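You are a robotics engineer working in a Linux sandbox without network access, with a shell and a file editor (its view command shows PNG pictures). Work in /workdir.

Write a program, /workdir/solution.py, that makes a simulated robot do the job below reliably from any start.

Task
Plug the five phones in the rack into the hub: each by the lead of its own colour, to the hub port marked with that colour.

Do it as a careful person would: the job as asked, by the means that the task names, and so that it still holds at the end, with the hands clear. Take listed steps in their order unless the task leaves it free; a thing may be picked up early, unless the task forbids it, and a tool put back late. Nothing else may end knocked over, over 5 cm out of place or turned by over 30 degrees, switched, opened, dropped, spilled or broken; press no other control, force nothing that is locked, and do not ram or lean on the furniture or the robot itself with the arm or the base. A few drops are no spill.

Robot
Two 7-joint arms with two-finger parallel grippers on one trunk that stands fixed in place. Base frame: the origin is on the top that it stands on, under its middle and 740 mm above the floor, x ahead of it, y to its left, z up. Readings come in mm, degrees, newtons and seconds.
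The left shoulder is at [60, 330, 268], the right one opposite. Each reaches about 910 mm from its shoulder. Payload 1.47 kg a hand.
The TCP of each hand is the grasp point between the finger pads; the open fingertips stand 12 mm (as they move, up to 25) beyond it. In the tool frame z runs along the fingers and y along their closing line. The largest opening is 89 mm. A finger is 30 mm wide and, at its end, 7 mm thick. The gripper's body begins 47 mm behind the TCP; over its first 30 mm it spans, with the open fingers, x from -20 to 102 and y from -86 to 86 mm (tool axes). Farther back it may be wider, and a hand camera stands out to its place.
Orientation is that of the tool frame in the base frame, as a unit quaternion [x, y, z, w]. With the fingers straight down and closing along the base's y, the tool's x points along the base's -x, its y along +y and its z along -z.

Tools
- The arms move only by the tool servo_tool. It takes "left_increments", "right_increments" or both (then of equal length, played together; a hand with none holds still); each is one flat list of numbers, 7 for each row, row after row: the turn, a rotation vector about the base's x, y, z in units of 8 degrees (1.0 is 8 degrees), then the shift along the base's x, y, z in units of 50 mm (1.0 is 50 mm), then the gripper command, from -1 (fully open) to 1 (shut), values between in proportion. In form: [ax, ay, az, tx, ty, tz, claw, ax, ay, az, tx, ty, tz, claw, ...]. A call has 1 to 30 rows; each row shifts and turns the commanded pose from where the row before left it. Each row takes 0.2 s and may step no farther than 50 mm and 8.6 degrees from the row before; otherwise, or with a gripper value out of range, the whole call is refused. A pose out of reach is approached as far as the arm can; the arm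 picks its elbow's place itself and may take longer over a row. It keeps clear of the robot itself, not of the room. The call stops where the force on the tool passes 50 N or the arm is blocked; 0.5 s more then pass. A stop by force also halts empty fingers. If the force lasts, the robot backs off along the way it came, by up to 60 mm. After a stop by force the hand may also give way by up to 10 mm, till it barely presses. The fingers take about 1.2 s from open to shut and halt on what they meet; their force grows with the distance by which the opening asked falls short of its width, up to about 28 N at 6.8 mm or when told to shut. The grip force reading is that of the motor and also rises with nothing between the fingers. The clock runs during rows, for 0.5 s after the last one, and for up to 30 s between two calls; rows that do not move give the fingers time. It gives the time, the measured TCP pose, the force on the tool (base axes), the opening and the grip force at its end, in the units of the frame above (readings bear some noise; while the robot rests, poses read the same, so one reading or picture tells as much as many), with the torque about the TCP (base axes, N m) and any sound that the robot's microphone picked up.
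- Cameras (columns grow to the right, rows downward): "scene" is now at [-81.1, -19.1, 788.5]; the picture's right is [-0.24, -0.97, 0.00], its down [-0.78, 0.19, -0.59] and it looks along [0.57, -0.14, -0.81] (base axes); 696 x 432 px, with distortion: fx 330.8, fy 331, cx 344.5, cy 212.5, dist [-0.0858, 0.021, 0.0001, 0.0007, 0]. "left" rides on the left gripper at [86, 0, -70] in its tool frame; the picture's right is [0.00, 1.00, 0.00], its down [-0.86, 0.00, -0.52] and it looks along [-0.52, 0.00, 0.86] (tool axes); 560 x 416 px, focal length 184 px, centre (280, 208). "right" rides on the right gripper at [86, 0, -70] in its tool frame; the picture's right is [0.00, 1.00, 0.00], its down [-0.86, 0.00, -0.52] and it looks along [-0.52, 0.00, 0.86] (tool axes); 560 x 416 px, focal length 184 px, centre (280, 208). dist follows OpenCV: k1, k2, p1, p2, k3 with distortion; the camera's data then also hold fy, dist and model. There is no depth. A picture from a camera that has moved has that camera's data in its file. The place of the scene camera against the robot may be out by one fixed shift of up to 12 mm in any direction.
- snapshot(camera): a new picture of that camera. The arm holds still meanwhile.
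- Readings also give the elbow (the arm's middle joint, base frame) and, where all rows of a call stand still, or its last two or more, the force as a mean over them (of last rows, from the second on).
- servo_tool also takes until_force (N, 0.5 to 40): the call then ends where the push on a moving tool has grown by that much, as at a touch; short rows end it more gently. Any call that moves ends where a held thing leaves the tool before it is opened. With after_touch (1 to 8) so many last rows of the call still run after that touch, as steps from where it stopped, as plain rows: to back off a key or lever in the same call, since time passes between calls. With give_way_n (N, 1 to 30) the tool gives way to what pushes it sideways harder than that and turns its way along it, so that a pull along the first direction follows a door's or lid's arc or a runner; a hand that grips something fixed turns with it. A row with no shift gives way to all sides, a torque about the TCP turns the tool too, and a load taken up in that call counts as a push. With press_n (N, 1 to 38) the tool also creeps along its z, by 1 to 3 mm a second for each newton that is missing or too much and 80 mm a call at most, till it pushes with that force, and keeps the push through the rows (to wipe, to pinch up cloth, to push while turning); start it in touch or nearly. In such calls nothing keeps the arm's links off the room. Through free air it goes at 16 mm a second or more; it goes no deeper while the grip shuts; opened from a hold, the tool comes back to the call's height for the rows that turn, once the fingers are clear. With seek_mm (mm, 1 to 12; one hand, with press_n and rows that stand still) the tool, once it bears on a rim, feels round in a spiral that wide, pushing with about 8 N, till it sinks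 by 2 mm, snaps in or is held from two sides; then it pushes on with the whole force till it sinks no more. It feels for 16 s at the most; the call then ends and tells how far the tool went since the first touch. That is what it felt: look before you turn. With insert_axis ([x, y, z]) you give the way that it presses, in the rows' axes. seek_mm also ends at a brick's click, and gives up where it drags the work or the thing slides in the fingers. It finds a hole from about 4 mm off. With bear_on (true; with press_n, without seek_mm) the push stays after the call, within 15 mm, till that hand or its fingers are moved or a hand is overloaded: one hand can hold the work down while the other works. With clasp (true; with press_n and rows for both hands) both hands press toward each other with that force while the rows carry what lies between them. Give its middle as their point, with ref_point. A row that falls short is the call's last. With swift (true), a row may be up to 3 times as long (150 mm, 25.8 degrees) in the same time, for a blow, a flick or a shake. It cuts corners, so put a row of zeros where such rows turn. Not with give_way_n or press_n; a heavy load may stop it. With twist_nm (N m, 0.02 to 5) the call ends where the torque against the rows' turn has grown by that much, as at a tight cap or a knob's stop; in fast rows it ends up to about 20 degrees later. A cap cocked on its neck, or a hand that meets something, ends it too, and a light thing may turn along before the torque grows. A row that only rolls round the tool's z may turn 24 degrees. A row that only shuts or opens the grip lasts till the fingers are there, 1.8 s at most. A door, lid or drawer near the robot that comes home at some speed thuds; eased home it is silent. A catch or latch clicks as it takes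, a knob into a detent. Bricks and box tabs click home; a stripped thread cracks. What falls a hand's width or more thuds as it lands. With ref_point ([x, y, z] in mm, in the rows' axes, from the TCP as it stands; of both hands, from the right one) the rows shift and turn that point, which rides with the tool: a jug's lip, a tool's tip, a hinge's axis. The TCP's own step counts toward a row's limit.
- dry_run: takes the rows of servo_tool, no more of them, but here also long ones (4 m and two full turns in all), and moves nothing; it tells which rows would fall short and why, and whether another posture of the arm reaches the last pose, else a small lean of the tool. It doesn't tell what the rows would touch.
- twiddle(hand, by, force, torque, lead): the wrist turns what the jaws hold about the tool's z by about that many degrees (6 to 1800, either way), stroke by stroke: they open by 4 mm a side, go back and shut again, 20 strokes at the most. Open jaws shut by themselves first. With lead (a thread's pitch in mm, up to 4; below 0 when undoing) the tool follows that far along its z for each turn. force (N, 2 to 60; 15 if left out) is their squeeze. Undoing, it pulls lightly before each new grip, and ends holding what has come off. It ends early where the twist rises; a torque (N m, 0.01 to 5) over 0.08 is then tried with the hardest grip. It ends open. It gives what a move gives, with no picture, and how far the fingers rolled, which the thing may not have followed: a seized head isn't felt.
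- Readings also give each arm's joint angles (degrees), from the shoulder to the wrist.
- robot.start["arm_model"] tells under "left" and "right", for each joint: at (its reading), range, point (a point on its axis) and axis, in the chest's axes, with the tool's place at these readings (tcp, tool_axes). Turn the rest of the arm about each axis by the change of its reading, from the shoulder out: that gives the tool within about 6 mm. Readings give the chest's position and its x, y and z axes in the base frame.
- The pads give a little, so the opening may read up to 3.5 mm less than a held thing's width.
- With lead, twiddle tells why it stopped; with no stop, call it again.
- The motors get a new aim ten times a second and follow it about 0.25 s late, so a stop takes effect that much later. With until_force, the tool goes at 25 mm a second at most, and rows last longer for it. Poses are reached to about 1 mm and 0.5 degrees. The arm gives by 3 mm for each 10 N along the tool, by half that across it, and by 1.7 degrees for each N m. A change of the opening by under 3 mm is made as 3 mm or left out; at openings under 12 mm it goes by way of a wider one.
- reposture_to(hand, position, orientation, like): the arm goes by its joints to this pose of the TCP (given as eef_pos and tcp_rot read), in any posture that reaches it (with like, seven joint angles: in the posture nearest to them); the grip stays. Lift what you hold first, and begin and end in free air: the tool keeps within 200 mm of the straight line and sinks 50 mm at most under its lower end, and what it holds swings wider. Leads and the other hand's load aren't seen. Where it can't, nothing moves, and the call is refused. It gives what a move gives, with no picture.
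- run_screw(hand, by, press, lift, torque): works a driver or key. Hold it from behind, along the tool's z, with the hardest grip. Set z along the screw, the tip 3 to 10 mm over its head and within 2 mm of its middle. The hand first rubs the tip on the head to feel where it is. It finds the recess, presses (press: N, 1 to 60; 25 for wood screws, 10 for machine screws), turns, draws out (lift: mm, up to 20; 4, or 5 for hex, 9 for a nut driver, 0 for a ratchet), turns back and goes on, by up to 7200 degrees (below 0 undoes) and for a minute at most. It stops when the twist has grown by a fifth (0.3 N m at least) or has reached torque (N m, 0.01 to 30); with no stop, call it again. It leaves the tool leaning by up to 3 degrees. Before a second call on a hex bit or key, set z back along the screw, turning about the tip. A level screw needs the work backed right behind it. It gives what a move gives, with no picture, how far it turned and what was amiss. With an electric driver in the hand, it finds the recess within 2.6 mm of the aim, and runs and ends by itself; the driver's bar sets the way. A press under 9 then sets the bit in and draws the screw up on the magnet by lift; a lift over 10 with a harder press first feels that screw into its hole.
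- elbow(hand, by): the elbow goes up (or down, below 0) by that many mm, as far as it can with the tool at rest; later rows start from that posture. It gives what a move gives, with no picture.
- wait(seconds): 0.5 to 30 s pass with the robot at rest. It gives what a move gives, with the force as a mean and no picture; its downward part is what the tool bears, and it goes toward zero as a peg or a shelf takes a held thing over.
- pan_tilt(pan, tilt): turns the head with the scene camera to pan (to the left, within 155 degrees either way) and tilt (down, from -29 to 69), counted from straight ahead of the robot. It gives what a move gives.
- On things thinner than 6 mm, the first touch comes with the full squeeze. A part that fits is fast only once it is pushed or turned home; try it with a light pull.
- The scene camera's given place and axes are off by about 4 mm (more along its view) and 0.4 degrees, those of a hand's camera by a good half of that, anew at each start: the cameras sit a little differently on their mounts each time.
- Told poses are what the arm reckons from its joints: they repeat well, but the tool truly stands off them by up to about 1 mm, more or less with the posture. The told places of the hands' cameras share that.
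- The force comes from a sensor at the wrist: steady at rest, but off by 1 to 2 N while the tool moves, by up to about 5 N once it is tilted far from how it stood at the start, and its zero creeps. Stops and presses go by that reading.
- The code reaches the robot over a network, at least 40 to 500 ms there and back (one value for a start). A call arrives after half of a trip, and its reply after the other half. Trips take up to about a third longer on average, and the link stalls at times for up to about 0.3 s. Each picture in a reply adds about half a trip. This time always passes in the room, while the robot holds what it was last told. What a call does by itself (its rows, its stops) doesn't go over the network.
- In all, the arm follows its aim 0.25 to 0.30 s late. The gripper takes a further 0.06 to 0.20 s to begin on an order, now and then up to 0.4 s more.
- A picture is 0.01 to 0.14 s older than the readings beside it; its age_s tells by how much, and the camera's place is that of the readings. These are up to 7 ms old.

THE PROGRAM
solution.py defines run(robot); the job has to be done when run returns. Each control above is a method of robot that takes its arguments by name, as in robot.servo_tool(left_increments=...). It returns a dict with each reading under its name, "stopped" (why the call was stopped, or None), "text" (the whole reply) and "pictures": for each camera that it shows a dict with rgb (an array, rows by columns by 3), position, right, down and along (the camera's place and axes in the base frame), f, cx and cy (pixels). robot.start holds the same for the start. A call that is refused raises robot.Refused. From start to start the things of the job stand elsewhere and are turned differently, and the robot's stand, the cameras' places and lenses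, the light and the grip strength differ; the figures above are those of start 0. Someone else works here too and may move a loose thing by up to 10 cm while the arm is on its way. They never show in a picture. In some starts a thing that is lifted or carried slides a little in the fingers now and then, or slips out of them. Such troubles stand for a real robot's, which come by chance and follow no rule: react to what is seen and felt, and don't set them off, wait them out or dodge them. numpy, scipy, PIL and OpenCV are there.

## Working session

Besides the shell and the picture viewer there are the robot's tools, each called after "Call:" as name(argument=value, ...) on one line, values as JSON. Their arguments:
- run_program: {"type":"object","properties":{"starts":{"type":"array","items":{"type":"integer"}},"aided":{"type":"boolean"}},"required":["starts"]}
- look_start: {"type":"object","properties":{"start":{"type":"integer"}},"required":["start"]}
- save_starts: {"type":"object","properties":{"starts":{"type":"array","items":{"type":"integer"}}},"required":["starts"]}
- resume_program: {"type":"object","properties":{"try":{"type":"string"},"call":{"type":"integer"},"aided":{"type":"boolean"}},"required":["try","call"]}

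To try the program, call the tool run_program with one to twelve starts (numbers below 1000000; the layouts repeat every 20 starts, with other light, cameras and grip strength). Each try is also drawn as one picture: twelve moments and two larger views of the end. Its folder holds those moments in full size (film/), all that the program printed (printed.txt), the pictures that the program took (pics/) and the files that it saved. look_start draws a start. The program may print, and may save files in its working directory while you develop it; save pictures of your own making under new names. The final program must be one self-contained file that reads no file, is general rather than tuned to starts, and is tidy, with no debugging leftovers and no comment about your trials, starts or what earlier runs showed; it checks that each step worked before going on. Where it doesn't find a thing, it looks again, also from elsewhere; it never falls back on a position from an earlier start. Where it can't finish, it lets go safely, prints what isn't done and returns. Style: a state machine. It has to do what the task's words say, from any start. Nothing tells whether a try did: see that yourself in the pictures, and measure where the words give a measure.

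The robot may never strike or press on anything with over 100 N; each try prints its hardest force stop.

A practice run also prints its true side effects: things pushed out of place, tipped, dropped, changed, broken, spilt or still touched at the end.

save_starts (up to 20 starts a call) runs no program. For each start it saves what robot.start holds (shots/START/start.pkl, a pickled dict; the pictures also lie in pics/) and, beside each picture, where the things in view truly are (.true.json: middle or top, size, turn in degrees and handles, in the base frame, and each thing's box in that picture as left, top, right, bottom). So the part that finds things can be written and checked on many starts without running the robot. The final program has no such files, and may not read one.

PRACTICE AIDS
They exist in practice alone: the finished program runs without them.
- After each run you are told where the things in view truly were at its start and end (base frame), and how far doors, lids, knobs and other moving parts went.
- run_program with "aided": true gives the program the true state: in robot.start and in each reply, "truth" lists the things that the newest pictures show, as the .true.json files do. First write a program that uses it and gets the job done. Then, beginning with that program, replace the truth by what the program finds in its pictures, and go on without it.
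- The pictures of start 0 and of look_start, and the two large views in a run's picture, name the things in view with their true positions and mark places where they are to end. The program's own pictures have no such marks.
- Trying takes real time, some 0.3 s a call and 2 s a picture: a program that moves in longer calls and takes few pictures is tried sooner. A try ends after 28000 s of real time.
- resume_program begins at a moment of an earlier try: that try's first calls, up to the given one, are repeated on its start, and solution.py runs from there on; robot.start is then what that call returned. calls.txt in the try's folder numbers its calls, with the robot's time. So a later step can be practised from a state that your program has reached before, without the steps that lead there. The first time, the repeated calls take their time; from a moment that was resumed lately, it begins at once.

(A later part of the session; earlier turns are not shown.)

```bash
cd /workdir; cat dev/src/10_geometry.py dev/src/40_plug.py
```

```text
"""Plugs the five phones in the rack into the hub, each by the lead of its colour.

Each lead is done in two jobs: its flat plug goes into the hub, then its small
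plug goes into the phone. A state machine takes every job through finding,
gripping, carrying, aiming, pushing home and checking. Units: mm, degrees, N.

Rack axes: a points out of the sockets, b to the left along the rack, z up; the
origin is on the table under the hub's middle. Plug axes: x runs from the tip to
the cable, z is up; the origin is the middle of the plastic body.
"""
from contextlib import suppress
from dataclasses import dataclass, replace
from enum import Enum, auto
from itertools import combinations

import cv2
import numpy as np
from scipy.optimize import least_squares, linear_sum_assignment
from scipy.spatial.transform import Rotation

UP = np.array([0.0, 0.0, 1.0])
FLAT = np.array([1.0, 1.0, 0.0])
HUES = {"red": 0.0, "yellow": 48.0, "green": 127.0, "blue": 220.0, "purple": 273.0}

PORT_SLOTS = (-104.0, -52.0, 0.0, 52.0, 104.0)
PHONE_SLOTS = (-176.0, -88.0, 0.0, 88.0, 176.0)
HUB_FRONT, HUB_TOP, PORT_HEIGHT = 35.0, 104.0, 88.0
PHONE_FRONT, PHONE_TOP, SOCKET_HEIGHT = 116.0, 56.0, 49.0
MARK_MIDDLE, MARK_HALF, STRIPE_HEIGHT, STRIPE_HALF = 22.4, (11.0, 17.5), 101.0, 2.0
RACK_BACK, RACK_FRONT, RACK_HALF_WIDTH = -45.0, 135.0, 246.0


@dataclass(frozen=True)
class Kind:
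    """One of a lead's two plugs: the size of its body, and the length and thickness of its tip."""
    name: str
    length: float
    width: float
    height: float
    tip: float
    tip_height: float

    @property
    def outline(self):
        """Half the size of the sharp box that looks like the rounded body."""
        return np.array([self.length, self.width - 0.7, self.height - 1.9]) / 2

    @property
    def nose(self):
        return np.array([-self.length / 2 - self.tip, 0.0, 0.0])

    def fills(self, opening):
        """Whether fingers this far apart hold the body flat by its sides."""
        return -1.3 < opening - self.width < 1.0

    def greatest_roll(self, z):
        """About how far the body can be rolled with its middle this high over the table."""
        return np.degrees((2 * z - self.height) / self.width)

    def resting_tip_height(self, pitch, roll):
        """How high the middle of the tip is when the plug rests on its front edge."""
        pitch, roll = np.abs(np.sin(np.radians([pitch, roll])))
        return max(self.height / 2 + self.width / 2 * roll - self.tip * pitch, self.tip_height / 2)


FLAT_PLUG = Kind("flat", 23.0, 16.0, 8.4, 10.0, 4.5)
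SMALL_PLUG = Kind("small", 21.0, 12.4, 7.6, 7.0, 2.6)


def wrap(angle):
    return (angle + 180.0) % 360.0 - 180.0


def turned(yaw, pitch=0.0, roll=0.0):
    """Rotation matrix; a positive pitch raises the x axis."""
    return Rotation.from_euler("ZYX", [yaw, -pitch, roll], degrees=True).as_matrix()


def angles_of(rotation):
    yaw, pitch, roll = Rotation.from_matrix(rotation).as_euler("ZYX", degrees=True)
    return np.array([yaw, -pitch, roll])


def turn_between(first, second):
    """The rotation vector that leads from one attitude to another."""
    return Rotation.from_matrix(second @ first.T).as_rotvec(degrees=True)


def heading(yaw):
    return np.array([np.cos(np.radians(yaw)), np.sin(np.radians(yaw)), 0.0])


def bearing(vector):
    return float(np.degrees(np.arctan2(vector[1], vector[0])))


def rectangle(middle, half_u, half_v):
    middle, half_u, half_v = (np.asarray(v, float) for v in (middle, half_u, half_v))
    return np.array([middle - half_u - half_v, middle + half_u - half_v,
                     middle + half_u + half_v, middle - half_u + half_v])


def box(low, high):
    return np.array([[x, y, z] for x in (low[0], high[0]) for y in (low[1], high[1]) for z in (low[2], high[2])], float)


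@dataclass
class Pose:
    pos: np.ndarray
    rot: np.ndarray

    def to_world(self, local):
        return np.asarray(local, float) @ self.rot.T + self.pos

    def to_local(self, world):
        return (np.asarray(world, float) - self.pos) @ self.rot

    def carrying(self, inner):
        return Pose(self.to_world(inner.pos), self.rot @ inner.rot)

    def relative(self, other):
        return Pose(self.to_local(other.pos), self.rot.T @ other.rot)

    def inverse(self):
        return Pose(-self.pos @ self.rot, self.rot.T)

    @property
    def yaw(self):
        return bearing(self.rot[:, 0])

    @property
    def pitch(self):
        return float(np.degrees(np.arcsin(np.clip(self.rot[2, 0], -1, 1))))


# --------------------------------------------------------------------- plugs

RELIEF_LENGTH, RELIEF_RADIUS = 8.0, 2.8


@dataclass
class Sighting:
    """A plug's pose as fitted to pictures; misfit is the mean error as a share of its colour."""
    kind: Kind
    pose: Pose
    misfit: float


class PlugPatch(Patch):
    """A plug's body and the root of its cable in one picture."""

    def __init__(self, picture, colour, kind, pose, margin, hidden):
        self.half = kind.outline
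        region = picture.outline(pose.to_world(box(-self.half, self.half)), margin) & ~hidden
        super().__init__(picture, picture.tint(colour), region, 6.0)

    def misfit(self, pose):
        """One layer stands for each half of each face of the body, and one for the cable's root."""
        eye, spans = pose.to_local(self.picture.camera.pos), np.diag(self.half)
        across = np.cross(eye, (1.0, 0.0, 0.0))
        across *= RELIEF_RADIUS / (np.linalg.norm(across) + 1e-9)
        quads = [rectangle(np.sign(eye[axis]) * spans[axis], spans[axis - 1], spans[axis - 2]) for axis in range(3)]
        quads.append(rectangle(spans[0] + (RELIEF_LENGTH - 1, 0, 0), (RELIEF_LENGTH, 0, 0), across))
        quads = self.picture.project(pose.to_world(np.array(quads)))
        front, back = self.picture.project(pose.to_world([-spans[0], spans[0]]))
        rearward = np.clip((self.pixels - front) @ (back - front) / ((back - front) @ (back - front) + 1.0), 0, 1)
        end, side, top = (self.cover(quads[axis]) * (abs(eye[axis]) > self.half[axis]) for axis in range(3))
        root = self.cover(quads[3])
        if eye[0] > 0:
            end, side, top = end * (1 - root), side * (1 - root), top * (1 - root)
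        else:
            root = root * np.clip(1 - end - side - top, 0, 1)
        return self.errors([end, root, side * rearward, side * (1 - rearward), top * rearward, top * (1 - rearward)])


def fit_plug(pictures, colour, kind, guess, spread, hidden=None, margins=(6, 3)):
    """Fits the plug's box to the pictures. spread: trust in the guess's x, y, z, yaw, pitch, roll."""
    start = angles_of(guess.rot)
    level_axes, change = turned(start[0]), np.zeros(6)
    hidden = hidden or [picture.gripper() for picture in pictures]

    def pose_at(change):
        return Pose(guess.pos + level_axes @ change[:3], turned(*(start + change[3:])))

    def misfits(change):
        pose = pose_at(change)
        return [patch.misfit(pose) for patch in patches]

    for margin in margins:
        patches = [PlugPatch(picture, colour, kind, pose_at(change), margin, mask)
                   for picture, mask in zip(pictures, hidden)]
        patches = [patch for patch in patches if patch.shows]
        if 2 * len(patches) <= len(pictures):
            return Sighting(kind, guess, 1.0)
        change = solve(misfits, change, spread)
    return Sighting(kind, pose_at(change), float(np.mean([root_mean_square(misfit) for misfit in misfits(change)])))


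def thick_places(pictures, colour, hidden, middle, heights):
    """Places where all pictures show a lump of the colour with a cable leaving it: rough plug poses."""
    step = 2.0
    shares = [picture.share(colour) * ~mask for picture, mask in zip(pictures, hidden)]

    def common(points):
        return np.min([picture.sample(share, points) for picture, share in zip(pictures, shares)], axis=0)

    grid = ground_grid(middle - 280, middle + 280, step, 0.0)
    lumps = np.array([cv2.GaussianBlur(common(grid + z * UP), (0, 0), 4.0 / step) - 0.001 * z for z in heights])
    best, level = lumps.max(0), lumps.argmax(0)
    peaks = np.argwhere((best == cv2.dilate(best, np.ones((21, 21)))) & (best > 0.55))
    yaws, found = np.arange(0, 360, 10), []
    rings = np.array([[radius * heading(yaw) for yaw in yaws] for radius in (15, 18, 21, 24, 27)])
    for row, column in sorted(peaks, key=lambda peak: -best[tuple(peak)]):
        centre = grid[row, column] + heights[level[row, column]] * UP
        around = np.mean([picture.sample(share, centre + rings) for picture, share in zip(pictures, shares)], axis=0)
        if around[2:].mean() < 0.25:
            found.append(Pose(centre, turned(yaws[around.mean(0).argmax()])))
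    return found[:4]


def spot_plugs(pictures, colour, kinds, hidden, middle, heights=(7.0,)):
    """The lead's plugs that the pictures show, each as a list of its fits, best kind first."""
    plugs = []
    for guess in thick_places(pictures, colour, hidden, middle, heights):
        fits = [fit_plug(pictures, colour, kind, guess, (8, 8, 3, 30, 10, 5), hidden, (4, 2)) for kind in kinds]
        plugs.append(sorted(fits, key=lambda fit: fit.misfit))
    return sorted((fits for fits in plugs if fits[0].misfit < 0.25), key=lambda fits: fits[0].misfit)
```

```bash
cd /workdir; cat dev/src/70_task.py
```

```text
# ------------------------------------------------------------- state machine

LOOP_ROOM, TAUT_LENGTH, GRIP_MARGIN = 195.0, 225.0, 4.0
HANGING_HEIGHT, SPARE_LANE = 385.0, -135.0
SIDE_APPROACH = ((14, -45, 35), (14, -45, -15), (14, 0, -15), (14, 0, 0))
MOST_SETBACKS, MOST_SURVEYS, MOST_REVIEWS = 10, 4, 4


class State(Enum):
    SURVEY = auto()
    CHOOSE = auto()
    RESURVEY = auto()
    FIND = auto()
    INSPECT = auto()
    GRIP = auto()
    CARRY = auto()
    AIM = auto()
    PUSH = auto()
    PUSH_ON = auto()
    RELEASE = auto()
    PUT_DOWN = auto()
    RECOVER = auto()
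    REVIEW = auto()
    DONE = auto()


@dataclass(eq=False)
class Job:
    """One plug to be seated. side: 1 if its lead loops out to the left, -1 to the right."""
    colour: str
    kind: Kind
    side: float
    near: np.ndarray
    partner: "Job" = None
    seated: bool = False
    setbacks: int = 0

    @property
    def tethered(self):
        return self.partner.seated

    @property
    def loose_kinds(self):
        return [self.kind] if self.tethered else [FLAT_PLUG, SMALL_PLUG]

    def __str__(self):
        return f"the {self.colour} lead to {'the hub' if self.kind is FLAT_PLUG else 'its phone'}"


@dataclass
class Hold:
    """The plug in the fingers: its pose in hand axes, the opening, and how unsure its height is."""
    pose: Pose
    opening: float
    doubt: float
    fit_to_plug_in: bool


class Task:
    def __init__(self, robot):
        self.robot = robot
        self.left, self.right = Arm(robot, "left"), Arm(robot, "right")
        self.arm = self.left
        self.rack = self.job = None
        self.jobs, self.lead_places = [], []
        self.plug = self.other_end = self.hold = self.insertion = None
        self.surveys = self.reviews = 0
        self.rack_is_sure = False

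    def run(self):
        state = State.SURVEY
        while state is not State.DONE:
            try:
                state = getattr(self, state.name.lower())()
            except (Setback, self.robot.Refused, ValueError) as trouble:
                print(f"Setback in {state.name}: {trouble}")
                state = State.CHOOSE if state is State.RECOVER else State.RECOVER
        self.finish()

    # places

    def home_of(self, job):
        """The pose of the job's plug when it is seated."""
        middle = self.rack.socket(job.colour, job.kind) + (job.kind.length / 2, 0, 0)
        return self.rack.pose.carrying(Pose(middle, np.eye(3)))

    def root_of(self, job):
        """The spot on the table under the cable's root when the job's plug is seated."""
        return self.home_of(job).to_world((job.kind.length / 2, 0, 0)) * FLAT

    def held_nose(self):
        return self.hold.pose.to_world(self.job.kind.nose)

    def hand_target(self):
        """The TCP, yaw and pitch with which the held plug's tip is level at its socket's mouth."""
        mouth = self.rack.pose.carrying(Pose(self.rack.socket(self.job.colour, self.job.kind), np.eye(3)))
        hand = mouth.carrying(Pose(self.held_nose(), self.hold.pose.rot).inverse())
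        return hand.pos, hand.yaw, hand.pitch

    def landing(self, job):
        """Where, and along which heading, the job's plug lies best while the lead's other plug is seated.

        That is clear of the finished loops, off the mat, and no farther out than the leads lay.
        """
        root = self.root_of(job.partner)
        places = np.array(self.lead_places or [root + (1000, 1000, 0)])
        outline = cv2.convexHull(places[:, :2].astype(np.float32))

        def cost(yaw):
            spot = root + TAUT_LENGTH * heading(yaw)
            on_mat = cv2.pointPolygonTest(outline, (float(spot[0]), float(spot[1])), True) + 75
            past_edge = spot[0] - places[:, 0].max() - 35
            room = self.rack.pose.to_local(spot)[0] - LOOP_ROOM - 25 * (job.setbacks % 3)
            return abs(room) + 3 * max(on_mat, 0) + 4 * max(past_edge, 0) + 4 * max(-room - 15, 0) * (job.setbacks == 0)

        yaw = min(self.rack.pose.yaw + job.side * np.arange(20, 80, 2), key=cost)
        return root + TAUT_LENGTH * heading(yaw), yaw

    # looking

    def use(self, arm):
        if arm is not self.arm:
            self.arm.park()
            self.arm = arm
        return arm

    def overlook(self, spot, height):
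        """A picture of the table around a spot, by the nearer hand."""
        arm = self.use(self.left if spot[1] > 120 else self.right)
        arm.fly(spot * FLAT + (0.4 * (height - 280), 0.0, height), 0.0)
        arm.unwind()
        return arm.look()

    def sweep(self, near):
        """Spots that cover the table, beginning with the given one."""
        spots = [np.array([x, y, 0.0]) for x in (280.0, 560.0) for y in (-420.0, -140.0, 140.0, 420.0)]
        return [near] + sorted(spots, key=lambda spot: np.linalg.norm(spot - near))

    def masked(self, picture, colour):
        return picture.gripper() | self.rack.coloured_parts(picture, colour)

    def follow_rack(self, picture, hidden=None):
        """Checks the rack against a picture and follows it if it has moved; tells whether it was made out."""
        pose = fit_rack([picture], self.rack, hidden=hidden)
        if pose is None and (rough := spot_rack([picture])) is not None:
            pose = fit_rack([picture], replace(self.rack, pose=rough), hidden=hidden)
        if pose is not None and self.rack.differs_from(pose, picture.camera.pos):
            self.rack.pose, self.rack_is_sure = pose, False
        return pose is not None

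    def circle_hub(self, arm, rough):
        """Pictures of the hub's marks from four poses, and the rack's rough pose in the first."""
        pictures = []
        for turn, height, back in ((0, 260, 20), (-100, 190, 20), (0, 160, -60), (75, 170, 20)):
            yaw = rough.yaw + turn * arm.side
            arm.fly(rough.to_world((MARK_MIDDLE, 0, height)) - back * heading(yaw), yaw)
            pictures.append(arm.look())
            if len(pictures) == 1 and (rough := spot_rack(pictures)) is None:
                raise Setback("the rack is not where it was seen")
        return pictures, rough

    def calibrate(self, arm, rough):
        """Fixes both the rack and the place of the hand's camera by the hub's marks."""
        pictures, rough = self.circle_hub(arm, rough)
        rack = read_rack(pictures, rough)
        pose = rack and fit_rack(pictures, rack, calibrate=True)
        if pose is None:
            raise Setback("the hub's marks were not made out")
        arm.lens = pictures[0].hand.relative(pictures[0].camera)
        return replace(rack, pose=pose)

    def lead_ends(self, picture, colour, middle):
        """The places of both plugs of a lead that lies stretched out, or nothing."""
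        plugs = spot_plugs([picture], colour, [SMALL_PLUG], [self.masked(picture, colour)], middle)
        places = [fits[0].pose.pos for fits in plugs if self.rack.distance(fits[0].pose.pos) > 20]
        return next((pair for pair in combinations(places, 2) if 240 < np.linalg.norm(pair[0] - pair[1]) < 310), ())

    def list_jobs(self):
        """Maps the leads and orders the work from the rack's middle outward, so that loose ends land clear."""
        middle, picture = self.rack.point(80, -RACK_HALF_WIDTH - 130), Picture(self.robot.start["pictures"]["scene"])
        for height in (360.0, 330.0):
            glimpsed = [place for colour in HUES for place in self.lead_ends(picture, colour, middle)]
            middle = np.mean(glimpsed, axis=0) if glimpsed else middle
            picture = self.overlook(middle, height)
            ends = {colour: self.lead_ends(picture, colour, middle) for colour in HUES}
            if all(ends.values()):
                break
        for colour, b in sorted(self.rack.phones.items(), key=lambda item: (item[1] < 0, abs(item[1]))):
            self.lead_places += ends[colour]
            offset = b - self.rack.ports[colour]
            side = 1.0 if (offset if abs(offset) > 30 else b) > 0 else -1.0
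            flat = Job(colour, FLAT_PLUG, side, np.mean(ends[colour] or [middle], axis=0))
            flat.partner = Job(colour, SMALL_PLUG, side, flat.near, flat)
            self.jobs += [flat, flat.partner]

    def plugs_around(self, spot):
        """The loose plugs of the job's lead in two views of a spot, the likeliest to be the job's own first."""
        job = self.job
        pictures = [self.overlook(spot, 230.0 if job.tethered else 330.0)]
        self.arm.fly(self.arm.pos + (0.0, -70.0 * self.arm.side, -20.0), 0.0)
        pictures.append(self.arm.look())
        hidden = [self.masked(picture, job.colour) for picture in pictures]
        plugs = spot_plugs(pictures, job.colour, job.loose_kinds, hidden, spot, np.arange(5.0, 115.0, 8.0))
        if job.tethered:
            plugs = [fits for fits in plugs if np.linalg.norm(fits[0].pose.pos - self.home_of(job.partner).pos) > 50]
        plugs.sort(key=lambda fits: fits[0].misfit + 0.1 * (self.rack.distance(fits[0].pose.pos) == 0))
        plugs = plugs[:len(job.loose_kinds)]
        plugs.sort(key=lambda fits: sum(fit.misfit * (1 if fit.kind is job.kind else -1) for fit in fits))
        return [fits[0] for fits in plugs]

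    def arm_for(self, plug):
        """The arm that reaches the plug and, if it can, the socket too."""
        job = self.job
        socket = self.home_of(job).to_world((35, 0, FINGERTIP))
        arms = [self.left, self.right] if job.tethered and job.side > 0 else [self.right, self.left]
        return max(arms, key=lambda arm: (arm.reaches(plug.pose.to_world((8, 0, 20))), arm.reaches(socket)))

    def measure(self, plug):
        """Fits a plug to three close views; the hand ends just above the grip."""
        job, arm = self.job, self.use(self.arm_for(plug))
        yaw = arm.easiest_yaw(plug.pose.pos, plug.pose.yaw, -25.0 * job.side if job.tethered else 0.0)
        pictures, hidden = [], []
        for view, offset in enumerate(((-45, 50, 85), (-45, -50, 85), (6, 0, 45))):
            if view == 2:
                yaw += wrap(plug.pose.yaw - yaw)
            goal = arm.within_reach(plug.pose.pos + turned(yaw) @ offset)
            if self.rack.distance(goal) < 25:
                goal[2] = max(goal[2], CLEAR_HEIGHT if self.rack.pose.to_local(goal)[0] < 100 else 115.0)
            if view == 0:
                arm.fly(goal, yaw)
            else:
                arm.go((goal * FLAT + max(goal[2], arm.pos[2]) * UP, yaw), step=25)
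                arm.lower((goal, yaw))
            pictures.append(arm.look())
            hidden.append(self.masked(pictures[-1], job.colour))
            spread = (10, 10, 10, 30, 30, 30) if view else (10, 10, 3, 30, 10, 10)
            plug = min((fit_plug(pictures, job.colour, kind, plug.pose, spread, hidden) for kind in job.loose_kinds),
                       key=lambda fit: fit.misfit)
            if plug.misfit > 0.25:
                raise Setback(f"the {job.colour} plug is not where it was seen")
        return plug

    def shows_seated(self, job, picture):
        home = self.home_of(job)
        hidden = [picture.gripper() | self.rack.coloured_parts(picture, job.colour, 0)]
        seen = fit_plug([picture], job.colour, job.kind, home, (5, 2, 0, 0, 0, 0), hidden)
        out, aside, _ = np.abs(home.to_local(seen.pose.pos))
        return seen.misfit < 0.3 and out < 4.0 and aside < 5.5

    def confirm_seat(self, job):
        """Looks at the job's socket from above, and from either side if the plug does not show in it."""
        for aside in (0.0, 50.0, -50.0):
            self.arm.fly(self.home_of(job).to_world((-62, aside, 0)) * FLAT + CLEAR_HEIGHT * UP, self.rack.pose.yaw)
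            picture = self.arm.look()
            self.follow_rack(picture)
            if self.shows_seated(job, picture):
                return True
        job.seated, job.near = False, self.home_of(job).to_world((60, 0, 0))
        return False

    # handling

    def check_hold(self):
        if self.arm.opening < self.hold.opening - 2.5:
            raise Setback("the plug slipped in the fingers")

    def lift_lead(self, **guard):
        """Peels the whole lead off the table until it hangs from the hand."""
        arm, yaw, start = self.arm, self.arm.yaw, self.arm.pos * FLAT
        run = self.other_end.pose.pos * FLAT - start if self.other_end else 150 * heading(yaw)
        straight, self.other_end = bearing(start - arm.shoulder), None
        easier = straight + np.clip(yaw - straight, -135, 135)
        arm.swing((start + 0.1 * run + max(110, arm.pos[2]) * UP, easier), (start + 0.4 * run + 220 * UP, easier),
                  (start + 0.6 * run + HANGING_HEIGHT * UP, easier, 15), step=25, **guard)
        self.check_hold()

    def lay_lead(self, end, yaw, last):
        """Sets the hanging plug down far out along a heading, then draws the lead back to lie behind the hand."""
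        arm, out = self.arm, heading(yaw)
        arm.swing((end + 130 * out + HANGING_HEIGHT * UP, yaw, 20), step=30)
        arm.swing((end + 165 * out + 320 * UP, yaw, 30), step=15)
        arm.pause(1.5)
        self.check_hold()
        arm.swing((end + 165 * out + 262 * UP, yaw, 30), (end + 115 * out + 235 * UP, yaw, 20),
                  (end + 55 * out + 195 * UP, (2 * yaw + last[1]) / 3, 8), last, step=15, turn=5)

    def let_go(self):
        """Opens the hand, after setting down what it holds, and lifts it clear."""
        arm, holding = self.arm, self.hold and self.arm.opening > 1.5
        self.hold = None
        if holding:
            arm.shift(min(-3 - arm.lowest(), 0) * UP, step=4, until_force=4)
        arm.grip(PICK_OPENING)
        arm.rise(CLEAR_HEIGHT)

    # states

    def survey(self):
        """Finds the rack, calibrates both hand cameras on its marks and lists the jobs."""
        self.surveys += 1
        first = [Picture(data) for data in self.robot.start["pictures"].values()]
        rough = spot_rack(first) if self.surveys == 1 else None
        spots = iter(self.sweep(np.array([380.0, 0.0, 0.0])))
        while rough is None:
            if (spot := next(spots, None)) is None:
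                raise Setback("the rack is not in sight")
            rough = spot_rack([self.overlook(spot, 320.0)])
        for arm in (self.left, self.right):
            self.rack = self.calibrate(self.use(arm), rough)
            rough = self.rack.pose
        self.rack_is_sure = True
        self.list_jobs()
        return State.CHOOSE

    def choose(self):
        if not self.jobs:
            return State.SURVEY if self.surveys < MOST_SURVEYS else State.DONE
        self.job = next((job for job in self.jobs if not job.seated and job.setbacks < MOST_SETBACKS
                         and (job.kind is FLAT_PLUG or job.tethered)), None)
        if self.job is None:
            return State.REVIEW
        return State.FIND if self.rack_is_sure else State.RESURVEY

    def resurvey(self):
        """Measures the rack anew after a setback, or when a picture has shown it elsewhere."""
        pictures, rough = self.circle_hub(self.use(self.right), self.rack.pose)
        pose = fit_rack(pictures, replace(self.rack, pose=rough))
        if pose is None:
            raise Setback("the hub's marks were not made out")
        self.rack.pose, self.rack_is_sure = pose, True
        return State.FIND

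    def find(self):
        """Looks over the table for the job's plug, or else for its lead's other end."""
        for spot in self.sweep(self.job.near):
            plugs = self.plugs_around(spot)
            if 0 < len(plugs) < len(self.job.loose_kinds):
                plugs = max(plugs, self.plugs_around(plugs[0].pose.to_world((120, 0, 0))), key=len)
            if plugs:
                self.plug, self.other_end = (*plugs, None)[:2]
                self.job.near = np.mean([plug.pose.pos for plug in plugs], axis=0)
                return State.INSPECT
        raise Setback(f"the {self.job.colour} lead is not in sight")

    def inspect(self):
        """Measures the plug to be gripped. A lead that keeps giving trouble is taken by its other end."""
        if self.other_end and self.job.setbacks % 3 == 2:
            self.plug, self.other_end = self.measure(self.other_end), self.plug
            return State.GRIP
        self.plug = self.measure(self.plug)
        if self.other_end and self.plug.kind is not self.job.kind:
            self.plug, self.other_end = self.measure(self.other_end), self.plug
        return State.GRIP

    def grip(self):
        """Leans the hand as the plug leans, feels down to what it lies on and shuts the fingers on its body."""
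        job, arm, plug, kind = self.job, self.arm, self.plug.pose, self.plug.kind
        yaw, pitch, roll = angles_of(plug.rot)
        yaw = arm.yaw + wrap(yaw - arm.yaw)
        possible = min(abs(roll), kind.greatest_roll(plug.pos[2] + 0.7))
        follow_roll = job.tethered and abs(roll) < 30 and job.setbacks % 2 == 0
        roll = np.sign(roll) * np.clip(possible - 7, 0, 16) if follow_roll else 0.0
        attitude = (yaw, np.clip(pitch - 2, 0, 22), roll)
        if not arm.reaches(plug.pos + 40 * UP, *attitude):
            attitude = (yaw, 0.0, 0.0)
        axes, arm.claw = turned(*attitude), claw_for(PICK_OPENING - 0.4 * abs(attitude[2]))
        above = plug.pos + axes @ (FINGER_HALF_WIDTH + GRIP_MARGIN - kind.length / 2, 0, FINGERTIP + 11)
        arm.go((above * FLAT + arm.pos[2] * UP, *attitude), step=10)
        arm.lower((above, *attitude))
        arm.settle(above, 0.7)
        arm.shift(-20 * axes[:, 2], step=2.5, until_force=3)
        floor = arm.lowest() if arm.stopped else -np.inf
        arm.shift(0.5 * UP)
        arm.grip(0)
        if arm.opening < 4.5:
            raise Setback("the fingers missed the plug")
        pose = Pose(arm.hand.to_local(plug.pos) * (1, 0, 1), turned(0, pitch - arm.hand.pitch))
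        error = floor + kind.resting_tip_height(pitch, roll) - plug.to_world(kind.nose)[2]
        resting = abs(error) < 2.5
        pose.pos[2] += error if resting else 0.0
        square = kind.fills(arm.opening) and abs(pose.pitch) < 15 and pose.pos[2] > 1 - FINGERTIP
        self.hold = Hold(pose, arm.opening, 0.9 if resting else 1.5, square and kind is job.kind)
        out, *aside = self.home_of(job).to_local(plug.pos)
        if out < kind.tip and np.linalg.norm(aside) < 4:
            return State.PUSH_ON
        arm.go((arm.pos + 20 * UP, yaw), step=10)
        self.check_hold()
        target, *attitude = self.hand_target()
        if self.hold.fit_to_plug_in and arm.reaches(target + 8 * self.rack.pose.rot[:, 0], *attitude):
            return State.CARRY
        job.setbacks += 1
        return State.PUT_DOWN

    def carry(self):
        """Brings the plug before its socket. A phone is come at from low beside it, which brushes cables away."""
        job, arm, axes = self.job, self.arm, self.rack.pose.rot
        target, yaw, pitch = self.hand_target()
        if job.tethered:
            way_in = SIDE_APPROACH if job.kind is SMALL_PLUG else [(25, 0, 55)]
            arm.swing((arm.pos * FLAT + max(target[2] + 25, arm.pos[2]) * UP, arm.yaw),
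                      (target + axes @ (55, 40 * job.side, 35), yaw),
                      *[(target + axes @ offset, yaw, pitch) for offset in way_in], step=12, turn=6)
        else:
            job.partner.near, direction = self.landing(job.partner)
            self.lift_lead()
            self.lay_lead(target * FLAT + axes @ (12, 0, 0), direction, (target + axes @ (25, 0, 55), yaw))
        self.check_hold()
        return State.AIM

    def aim(self):
        """Measures the socket once more from right in front of it."""
        job, arm, rack = self.job, self.arm, self.rack
        if job.kind is FLAT_PLUG:
            picture = arm.look()
            plug = picture.outline(arm.hand.carrying(self.hold.pose).to_world(box((-25, -9, -6), (40, 9, 6))), 2)
            if not self.follow_rack(picture, plug):
                raise Setback("the hub is not in sight")
        target, *attitude = self.hand_target()
        arm.swing((target + 20 * rack.pose.rot[:, 0], *attitude), step=10, turn=5)
        self.check_hold()
        aside, doubt = (0.0, 0.7) if job.kind is FLAT_PLUG else measure_socket(arm.look(), rack, job.colour)
        self.insertion = Insertion(arm, job.kind, self.held_nose(), rack.pose.rot, target + aside * rack.pose.rot[:, 1],
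                                   attitude, (doubt, self.hold.doubt))
        return State.PUSH

    def push(self):
        if not self.insertion.search():
            self.arm.shift(12 * self.rack.pose.rot[:, 0], step=6)
            raise Setback("the socket was not found by touch")
        return State.RELEASE

    def push_on(self):
        """Pushes home a plug that was found standing in its socket."""
        target, attitude = self.hand_target()[0], angles_of(self.arm.hand.rot)
        insertion = Insertion(self.arm, self.job.kind, self.held_nose(), self.rack.pose.rot, target, attitude, (1, 1))
        insertion.press(18.0)
        self.job.setbacks += 1
        return State.RELEASE

    def release(self):
        """Lets go, lifts the hand clear and looks whether the plug stayed in."""
        job, arm = self.job, self.arm
        job.seated, self.hold = True, None
        arm.grip(job.kind.width + 12)
        arm.travel((arm.pos + 40 * UP, arm.yaw, arm.hand.pitch), step=20)
        arm.claw = claw_for(PICK_OPENING)
        if not self.confirm_seat(job):
            raise Setback("the plug did not stay in")
        return State.CHOOSE

    def put_down(self):
        """Lays the held plug on free table for a fresh grip; one on edge falls flat if set in line with its cable."""
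        job, arm, rack = self.job, self.arm, self.rack
        self.hold.fit_to_plug_in = False
        if job.tethered:
            job.near, _ = self.landing(job)
            ahead = self.root_of(job.partner) + TAUT_LENGTH * rack.pose.rot[:, 0]
            yaw, pitch = rack.pose.yaw - 172 * job.side, 0.0
            if job.kind.fills(arm.opening):
                yaw = rack.pose.yaw - (100 + 15 * (job.setbacks % 3)) * job.side
                pitch = np.clip(-self.hold.pose.pitch, -20, 20)
            arm.swing((arm.pos * FLAT + max(arm.pos[2], 110) * UP, arm.yaw), (ahead + 110 * UP, yaw),
                      (job.near + 95 * UP, yaw, pitch), step=12, turn=6)
        else:
            end = rack.point(SPARE_LANE, 120 * arm.side - rack.pose.pos[1])
            yaw = rack.pose.yaw - 90 * arm.side
            self.lift_lead(until_force=4)
            job.near = end + 140 * heading(yaw)
            self.lay_lead(end + 15 * heading(yaw), yaw, (end + 90 * UP, yaw))
        self.let_go()
        return State.CHOOSE

    def recover(self):
        """Frees the hand after a setback, so that the job can begin afresh."""
        self.rack_is_sure = False
        if self.job:
            self.job.setbacks += 1
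        self.arm.pause(0.5)
        if self.hold:
            self.job.near = self.arm.pos * FLAT
        if self.hold and self.hold.fit_to_plug_in and self.arm.opening > 4.5:
            self.arm.shift(10 * self.arm.hand.rot[:, 0], step=6)
            return State.PUT_DOWN
        self.let_go()
        return State.CHOOSE

    def review(self):
        """Looks at every plug once more; those that are not seated are done again."""
        self.reviews += 1
        state = State.DONE
        for b in (-130.0, 0.0, 130.0) if self.reviews <= MOST_REVIEWS else ():
            arm = self.use(self.left if b >= 0 else self.right)
            arm.fly(self.rack.point(40, b, 190), self.rack.pose.yaw)
            picture = arm.look()
            self.follow_rack(picture)
            for job in self.jobs:
                in_view = abs(self.rack.socket(job.colour, job.kind)[1] - b) < 65
                if job.seated and in_view and not self.shows_seated(job, picture) and not self.confirm_seat(job):
                    state = State.CHOOSE
        return state

    def finish(self):
        with suppress(Setback, self.robot.Refused):
            self.arm.park()
        undone = "; ".join(str(job) for job in self.jobs if not job.seated)
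        if not self.jobs:
            print("No phone is plugged in: the rack was not found.")
        elif undone:
            print(f"Not plugged in: {undone}.")
        else:
            print("All five phones are plugged into the hub.")


def run(robot):
    Task(robot).run()
```

```bash
cd /workdir; cat dev/src/50_arm.py dev/src/60_insert.py; cat dev/build.sh; cat dev/t50.py; cat dev/looks.py
```

```text
# ---------------------------------------------------------------------- arms

FLIP = np.diag([1.0, -1.0, -1.0])
FULL_OPENING, FINGERTIP, FINGER_HALF_WIDTH, FINGER_THICKNESS = 88.8, 25.0, 15.0, 7.0
SHOULDER_HEIGHT, ARM_LENGTH, WRIST_HEIGHT, WRIST_OFFSET = 268.0, 638.0, 247.0, 76.0
PICK_OPENING, CLEAR_HEIGHT = 28.0, 170.0


class Setback(Exception):
    """A step did not work; the state machine recovers from it."""


def claw_for(opening):
    return 1 - 2 * opening / FULL_OPENING


def servo_row(turn, offset):
    """One servo row, less its grip, from a rotation vector and a shift."""
    return [*turn / 8, *offset / 50]


def even_rows(turn, offset, step):
    count = int(max(np.linalg.norm(offset) / step, np.linalg.norm(turn) / 8)) + 1
    return [servo_row(turn / count, offset / count)] * count


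class Arm:
    """One arm, steered by its hand frame: at the TCP, x toward the camera, z up the fingers."""

    def __init__(self, robot, name):
        self.robot, self.name = robot, name
        self.side = 1.0 if name == "left" else -1.0
        self.shoulder = np.array([60.0, 330.0 * self.side, SHOULDER_HEIGHT])
        self.claw = claw_for(PICK_OPENING)
        self.read(robot.start)
        self.lens = self.hand.relative(told_camera(robot.start["pictures"][name]))

    def read(self, reply):
        self.hand = Pose(np.array(reply[f"{self.name}_eef_pos"], float),
                         Rotation.from_quat(reply[f"{self.name}_tcp_rot"]).as_matrix() @ FLIP)
        self.force = np.array(reply[f"{self.name}_force"], float)
        self.opening = reply[f"{self.name}_opening"]
        self.joints = np.array(reply[f"{self.name}_joint angles"], float)
        self.stopped, self.heard = reply.get("stopped"), str(reply.get("heard") or "")

    @property
    def pos(self):
        return self.hand.pos

    @property
    def yaw(self):
        """The hand's yaw, counted on past half a turn as the wrist is wound."""
        wound = bearing(self.pos - self.shoulder) + self.side * self.joints[6]
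        return wound + wrap(self.hand.yaw - wound)

    def easiest_yaw(self, point, yaw, bias):
        """The same heading, counted so that the wrist's winding at that point is nearest to the bias."""
        middle = bearing(point - self.shoulder) + bias
        return middle + wrap(yaw - middle)

    def within_reach(self, point, yaw=0.0, pitch=0.0, roll=0.0):
        """The nearest place at the same height that the hand gets to in this attitude."""
        outward, fingers = heading(bearing(point - self.shoulder)), turned(yaw, pitch, roll)[:, 2]
        point = point + outward * max((240.0 if point[2] > 60 else 218.0) - (point - self.shoulder) @ outward, 0.0)
        for _ in range(400):
            span = point + WRIST_HEIGHT * fingers - self.shoulder
            if np.hypot(np.linalg.norm(np.cross(span, fingers)) - WRIST_OFFSET, span @ fingers) < ARM_LENGTH:
                break
            point = point - 2.0 * outward
        return point

    def reaches(self, point, *attitude):
        return np.linalg.norm(self.within_reach(point, *attitude) - point) < 1.0

    def lowest(self):
        """The height of the fingertips' lowest corner."""
        half = np.array([FINGER_HALF_WIDTH, self.opening / 2 + FINGER_THICKNESS, 0.0])
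        return self.hand.to_world(box(-half, half) - FINGERTIP * UP)[:, 2].min()

    def play(self, rows, **limits):
        for first in range(0, len(rows), 30):
            numbers = [float(value) for row in rows[first:first + 30] for value in (*row, self.claw)]
            self.read(self.robot.servo_tool(**{f"{self.name}_increments": numbers}, **limits))
            if self.stopped:
                break

    def travel(self, *waypoints, step=40.0, turn=8.0, **limits):
        """Goes through (position, yaw[, pitch[, roll]]) waypoints; tells whether it got to the last."""
        pos, rot, rows = self.pos, self.hand.rot, []
        angles = np.array([self.yaw, *angles_of(rot)[1:]])
        for goal, *attitude in waypoints:
            change = np.array([*attitude, 0.0, 0.0][:3]) - angles
            count = int(max(np.linalg.norm(goal - pos) / step, np.abs(change).sum() / turn)) + 1
            for k in range(1, count + 1):
                following = turned(*(angles + change * k / count))
                rows.append(servo_row(turn_between(rot, following), (goal - pos) / count))
                rot = following
            pos, angles = np.array(goal, float), angles + change
        self.play(rows, **limits)
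        return not self.stopped and np.linalg.norm(self.pos - pos) < 8.0

    def go(self, *waypoints, **options):
        if not self.travel(*waypoints, **options):
            raise Setback(f"the {self.name} arm was held up")

    def swing(self, *waypoints, **options):
        """Like go, but waypoints out of reach are drawn in toward the shoulder."""
        self.go(*[(self.within_reach(*waypoint), *waypoint[1:]) for waypoint in waypoints], **options)

    def lower(self, waypoint):
        """Goes down gently to a pose, stopping at whatever is in the way."""
        if self.pos[2] - waypoint[0][2] > 2:
            self.go(waypoint, step=5, until_force=10)

    def shift(self, offset, step=30.0, **limits):
        self.play(even_rows(np.zeros(3), offset, step), **limits)

    def settle(self, goal, tolerance=0.4):
        for _ in range(3):
            if np.abs(goal - self.pos).max() < tolerance:
                break
            self.shift(0.9 * (goal - self.pos))

    def rise(self, height):
        if self.pos[2] < height - 2:
            self.travel((self.within_reach(self.pos * FLAT + height * UP), self.yaw), step=25)

    def fly(self, goal, yaw):
        """Takes the empty hand to a pose, passing over everything on the table."""
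        goal = self.within_reach(goal)
        if np.linalg.norm((goal - self.pos)[:2]) > 20 or abs(yaw - self.yaw) > 10:
            self.rise(CLEAR_HEIGHT)
            self.go((self.within_reach(goal * FLAT + max(goal[2], CLEAR_HEIGHT) * UP), yaw), step=45)
        if np.linalg.norm(goal - self.pos) > 3:
            self.go((goal, yaw), step=25)

    def unwind(self):
        """Brings an elbow that has swung aside back up over the hand."""
        if abs(self.joints[2]) > 55 and self.pos[2] > 200:
            facing = bearing(self.pos - self.shoulder)
            like = [facing, 0.0, 0.0, 110.0, 0.0, 70.0, float(np.clip(self.side * (self.yaw - facing), -170, 170))]
            orientation = Rotation.from_matrix(self.hand.rot @ FLIP).as_quat().tolist()
            with suppress(self.robot.Refused):
                self.read(self.robot.reposture_to(hand=self.name, position=self.pos.tolist(),
                                                  orientation=orientation, like=like))

    def park(self):
        home = np.array([290.0, 450.0 * self.side, 300.0])
        if np.linalg.norm(self.pos - home) > 10:
            self.fly(home, 0.0)
            self.unwind()

    def grip(self, opening):
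        self.claw = claw_for(opening)
        self.play([[0.0] * 6])

    def pause(self, seconds):
        self.read(self.robot.wait(seconds=seconds))

    def look(self):
        data = self.robot.snapshot(camera=self.name)["pictures"][self.name]
        return Picture(data, self.hand.carrying(self.lens), self.hand, self.opening)


# ----------------------------------------------------------------- inserting

TOUCH_FORCE, ROCKING_FORCE, PROBE_FORCE, HOME_FORCE, HARDEST_PUSH = 2.5, 6.0, 11.0, 14.5, 30.0
ROCKING_STROKES = (1, 0, -1, -1, 0, 1)


class Insertion:
    """Feels for a socket with the held plug, likeliest spot first, and pushes the plug home."""

    def __init__(self, arm, kind, nose, axes, target, attitude, doubt):
        """nose: the plug's tip in hand axes; target: the TCP with it at the mouth; doubt: along b and z."""
        self.arm, self.kind, self.nose, self.axes, self.target, self.attitude = arm, kind, nose, axes, target, attitude
        self.z, self.b = np.mgrid[-7:7.1:0.25, -5:5.1:0.25]
        self.belief = (1 + ((self.b / doubt[0]) ** 2 + (self.z / doubt[1]) ** 2) / 4) ** -3.0
        self.face, self.standoff, self.touch, self.sunk = -2.0, 4.0, None, 0.0

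    def place(self):
        return (self.arm.pos - self.target) @ self.axes

    def likeliest(self):
        gain = cv2.GaussianBlur(cv2.blur(self.belief, (7, 7)), (0, 0), 1.5)
        spot = np.unravel_index(gain.argmax(), gain.shape)
        return np.array([0.0, self.b[spot], self.z[spot]])

    def rocking(self, angle):
        """Rows that pitch the hand up and down about the plug's tip, which frees a plug that sits askew."""
        turn = angle * self.axes[:, 1]
        offset = np.cross(self.arm.hand.rot @ self.nose, np.radians(turn))
        return [servo_row(stroke * turn, stroke * offset) for stroke in ROCKING_STROKES]

    def press(self, force_limit):
        """Pushes on, giving way sideways, and harder the deeper the tip sinks; tells whether it clicked.

        The wrist is turned against its yielding meanwhile, and the arm is left unloaded.
        """
        arm, self.touch, self.sunk = self.arm, None, 0.0
        rest, aim, wound, clicked = arm.force, arm.pos, np.zeros(3), False
        step, force = np.array([-self.standoff, 0.0, 0.0]), np.zeros(3)
        for _ in range(30):
            turn = 0.7 * turn_between(arm.hand.rot, turned(*self.attitude))
            rocking = self.rocking(min(2.0 + 0.15 * force[0], 5.0)) if force[0] > ROCKING_FORCE and not clicked else []
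            arm.play(even_rows(turn, self.axes @ step, 2.1) + rocking)
            aim, wound = aim + self.axes @ step, wound + turn
            force, place = (arm.force - rest) @ self.axes, self.place()
            if self.touch is None and force[0] > TOUCH_FORCE:
                self.touch = place
            if self.touch is not None:
                self.sunk = max(self.face, self.touch[0]) - place[0] - 0.04 * force[0]
            clicked |= "snap" in arm.heard
            enough = HOME_FORCE if clicked else min(force_limit + 5.0 * self.sunk, HARDEST_PUSH)
            if arm.stopped or force[0] > enough or place[0] < -self.kind.tip - 7:
                break
            step = np.array([-1.8, 0.3 * force[1], 0.3 * force[2]])
        if not arm.stopped:
            arm.play(even_rows(-wound, arm.pos - aim, 4.0))
        return clicked or "snap" in arm.heard

    def probe(self, spot, force_limit):
        """Tries one spot, and learns from a miss."""
        arm = self.arm
        start = self.target + self.axes @ (spot + (self.standoff, 0.0, -0.4))
        arm.go((start, *self.attitude), step=5)
        arm.settle(start)
        if self.press(force_limit):
            return True
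        self.draw_out()
        if self.touch is None or self.sunk > self.kind.tip - 1:
            raise Setback("the plug went in without clicking home")
        self.face, self.standoff = self.touch[0], max(self.touch[0], -1.0) + 3.0
        self.belief[(np.abs(self.b - self.touch[1]) < 0.9) & (np.abs(self.z - self.touch[2]) < 0.9)] *= 0.12
        return False

    def draw_out(self):
        """Pulls the plug straight back until its tip is clear of the socket."""
        for _ in range(3):
            way = self.standoff - 0.5 - self.place()[0]
            if way < 1.0:
                break
            self.arm.shift(way * self.axes[:, 0], step=4)

    def search(self):
        return any(self.probe(self.likeliest(), PROBE_FORCE + 0.4 * count) for count in range(14))


#!/bin/bash
cd /workdir; cat dev/src/*.py > dev/sol.py
if [ "$1" = dev ]; then cat dev/sol.py dev/hooks.py $2 > solution.py; elif [ "$1" = final ]; then cp dev/sol.py solution.py; fi
import cv2,numpy as np,glob,pickle
np.set_printoptions(precision=2,suppress=True,linewidth=200)
rows=[]
for f in sorted(glob.glob('shots/*/pics/000_*.png')+glob.glob('runs/03[6-9]*/pics/000_*.png')):
    rgb=cv2.imread(f)[...,::-1].astype(np.float32); light=rgb.mean(2)
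    ok=(rgb.max(2)<250)&(light>30)
    w=np.median(rgb[ok]/light[ok,None],axis=0)
    g=cv2.GaussianBlur(rgb,(0,0),1.5); hp=(rgb-g)
    flat=(cv2.blur(np.abs(cv2.Laplacian(g.mean(2),cv2.CV_32F)),(7,7))<0.5)&ok
    noise=1.48*np.median(np.abs(hp[flat][:,1])); cn=1.48*np.median(np.abs((hp[...,0]-hp[...,2])[flat]))
    gx=np.hypot(cv2.Sobel(light,cv2.CV_32F,1,0),cv2.Sobel(light,cv2.CV_32F,0,1))/8
    gg=np.hypot(cv2.Sobel(g.mean(2),cv2.CV_32F,1,0),cv2.Sobel(g.mean(2),cv2.CV_32F,0,1))/8
    e=gg>np.percentile(gg,99)
    rows.append((f,np.ptp(w),*w,np.percentile(light,80),np.percentile(light,2),(rgb.max(2)>=250).mean(),noise,cn,gx[e].mean()/gg[e].mean()))
pickle.dump(rows,open('tmp/cams.pkl','wb'))
names='cast r g b light80 black clipped noise chromanoise sharp'.split()
for cam in('left','right','scene'):
    R=[r for r in rows if cam in r[0]]; A=np.array([r[1:] for r in R]); print(cam,len(R))
    for i,n in enumerate(names): print('  %-12s'%n,np.percentile(A[:,i],[0,1,5,25,50,75,95,99,100]))
R=[r for r in rows if 'scene' not in r[0]]
for i,s in((0,-1),(4,1),(4,-1),(6,-1),(7,-1),(8,-1),(9,1)):
    print(names[i],[(r[0].split('/')[1][-4:]+r[0].split('_')[-1][0],round(float(r[1+i]),2)) for r in sorted(R,key=lambda r:s*r[1+i])[:14]])
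"""looks(run_dir) -> list of records with .pic() giving the calibrated Picture"""
import sys,glob,pickle,os; sys.path.insert(0,'/workdir/dev')
from sol import *
from util import load
np.set_printoptions(precision=1, suppress=True, linewidth=220)
class Rec(dict):
    __getattr__=dict.__getitem__
    def pic(s): return Picture(load(s['file']),Pose(*s['camera']),Pose(*s['hand']),s['opening'])
    def rk(s): return Rack(Pose(*s['rack'][0]),s['rack'][1],s['rack'][2])
    def true(s,colour,kind):
        t=s['truth'].get(f'{colour} {kind.name} plug')
        if not t: return None
        R=turned(t['yaw']-90,90-t['tilt']); return Pose(np.array(t['centre'])+R[:,0]*kind.tip/2,R)
def looks(d):
    R=[Rec(r) for r in pickle.load(open(d+'/looks.pkl','rb'))]
    fs=sorted((f for f in glob.glob(d+'/pics/*.png') if int(os.path.basename(f).split('_')[0])>0),key=lambda f:int(os.path.basename(f).split('_')[0]))
    for r,f in zip(R,fs): r['file']=f; assert r['arm'] in f
    return [r for r in R if 'file' in r]
KINDS={'flat':FLAT_PLUG,'small':SMALL_PLUG}
def ps(p): return 'None' if p is None else f'{p.pos} {angles_of(p.rot).round().astype(int)}'
```

```bash
cd /workdir; ls runs/039_start301/pics; cat dev/util.py; cat dev/mont.py; python dev/mont.py tmp/m301.png 3 1 $(ls runs/039_start301/pics/*.png | head -6); ls shots | wc -l; ls shots/1100 shots/1100/pics; nproc
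```

```text
000_left.json
000_left.png
000_right.json
000_right.png
000_scene.json
000_scene.png
003_left.json
003_left.png
010_right.json
010_right.png
014_left.json
014_left.png
020_right.json
020_right.png
024_left.json
024_left.png
031_right.json
031_right.png
035_left.json
035_left.png
import json,cv2,numpy as np,glob
from scipy.spatial.transform import Rotation as Rot
def load(path):
    if path.endswith('.png'): path=path[:-4]
    d=json.load(open(path+'.json'))
    for k in ('position','right','down','along'): d[k]=np.array(d[k],float)
    d['rgb']=cv2.imread(path+'.png')[:,:,::-1].copy()
    return d
def proj(c,P):
    P=np.asarray(P,float)-c['position']
    z=P@c['along']; x=P@c['right']/z; y=P@c['down']/z
    if 'dist' in c:
        k1,k2,p1,p2,k3=c['dist']; r=x*x+y*y; g=1+k1*r+k2*r*r+k3*r**3
        x,y=x*g+2*p1*x*y+p2*(r+2*x*x),y*g+p1*(r+2*y*y)+2*p2*x*y
    return np.stack([c['cx']+c['f']*x,c['cy']+c.get('fy',c['f'])*y],-1)
def ray(c,uv):
    uv=np.asarray(uv,float)
    return c['along']+((uv[...,0]-c['cx'])/c['f'])[...,None]*c['right']+((uv[...,1]-c['cy'])/c['f'])[...,None]*c['down']
def rect(c,o,eu,ev,ur,vr,s=4,grid=10,gamma=1.0):
    u=np.arange(ur[0],ur[1],1/s); v=np.arange(vr[0],vr[1],1/s)
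    P=np.asarray(o,float)+u[None,:,None]*np.asarray(eu,float)+v[:,None,None]*np.asarray(ev,float)
    uv=(proj(c,P)-0.5).astype(np.float32)
    im=cv2.remap(c['rgb'],uv[...,0],uv[...,1],cv2.INTER_CUBIC)[:,:,::-1].copy()
    im=(255*(im/255.)**gamma).astype(np.uint8)
    if grid:
        for k in range(int(np.ceil(ur[0]/grid))*grid,int(ur[1]),grid):
            x=int((k-ur[0])*s); cv2.line(im,(x,0),(x,6),(0,255,255),1)
            if k%(2*grid)==0: cv2.putText(im,str(k),(x-8,16),0,0.33,(0,255,255),1)
        for k in range(int(np.ceil(vr[0]/grid))*grid,int(vr[1]),grid):
            y=int((k-vr[0])*s); cv2.line(im,(0,y),(6,y),(0,255,255),1); cv2.putText(im,str(k),(8,y+3),0,0.33,(0,255,255),1)
    return im
import sys,cv2,numpy as np
out=sys.argv[1]; cols=int(sys.argv[2]); sc=float(sys.argv[3]); fs=sys.argv[4:]
ims=[cv2.imread(f) for f in fs]
h=max(i.shape[0] for i in ims); w=max(i.shape[1] for i in ims)
o=[]
for i,f in zip(ims,fs):
    c=np.zeros((h,w,3),np.uint8); c[:i.shape[0],:i.shape[1]]=i
    c=cv2.resize(c,None,fx=sc,fy=sc,interpolation=cv2.INTER_CUBIC if sc>1 else cv2.INTER_AREA)
    cv2.putText(c,f.split('/')[-1][:-4],(3,12),0,0.4,(0,255,255),1); o.append(c)
while len(o)%cols: o.append(np.zeros_like(o[0]))
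cv2.imwrite(out,np.vstack([np.hstack(o[i:i+cols]) for i in range(0,len(o),cols)]))
220
shots/1100:
pics
start.pkl

shots/1100/pics:
000_left.json
000_left.png
000_left.true.json
000_right.json
000_right.png
000_right.true.json
000_scene.json
000_scene.png
000_scene.true.json
2
```

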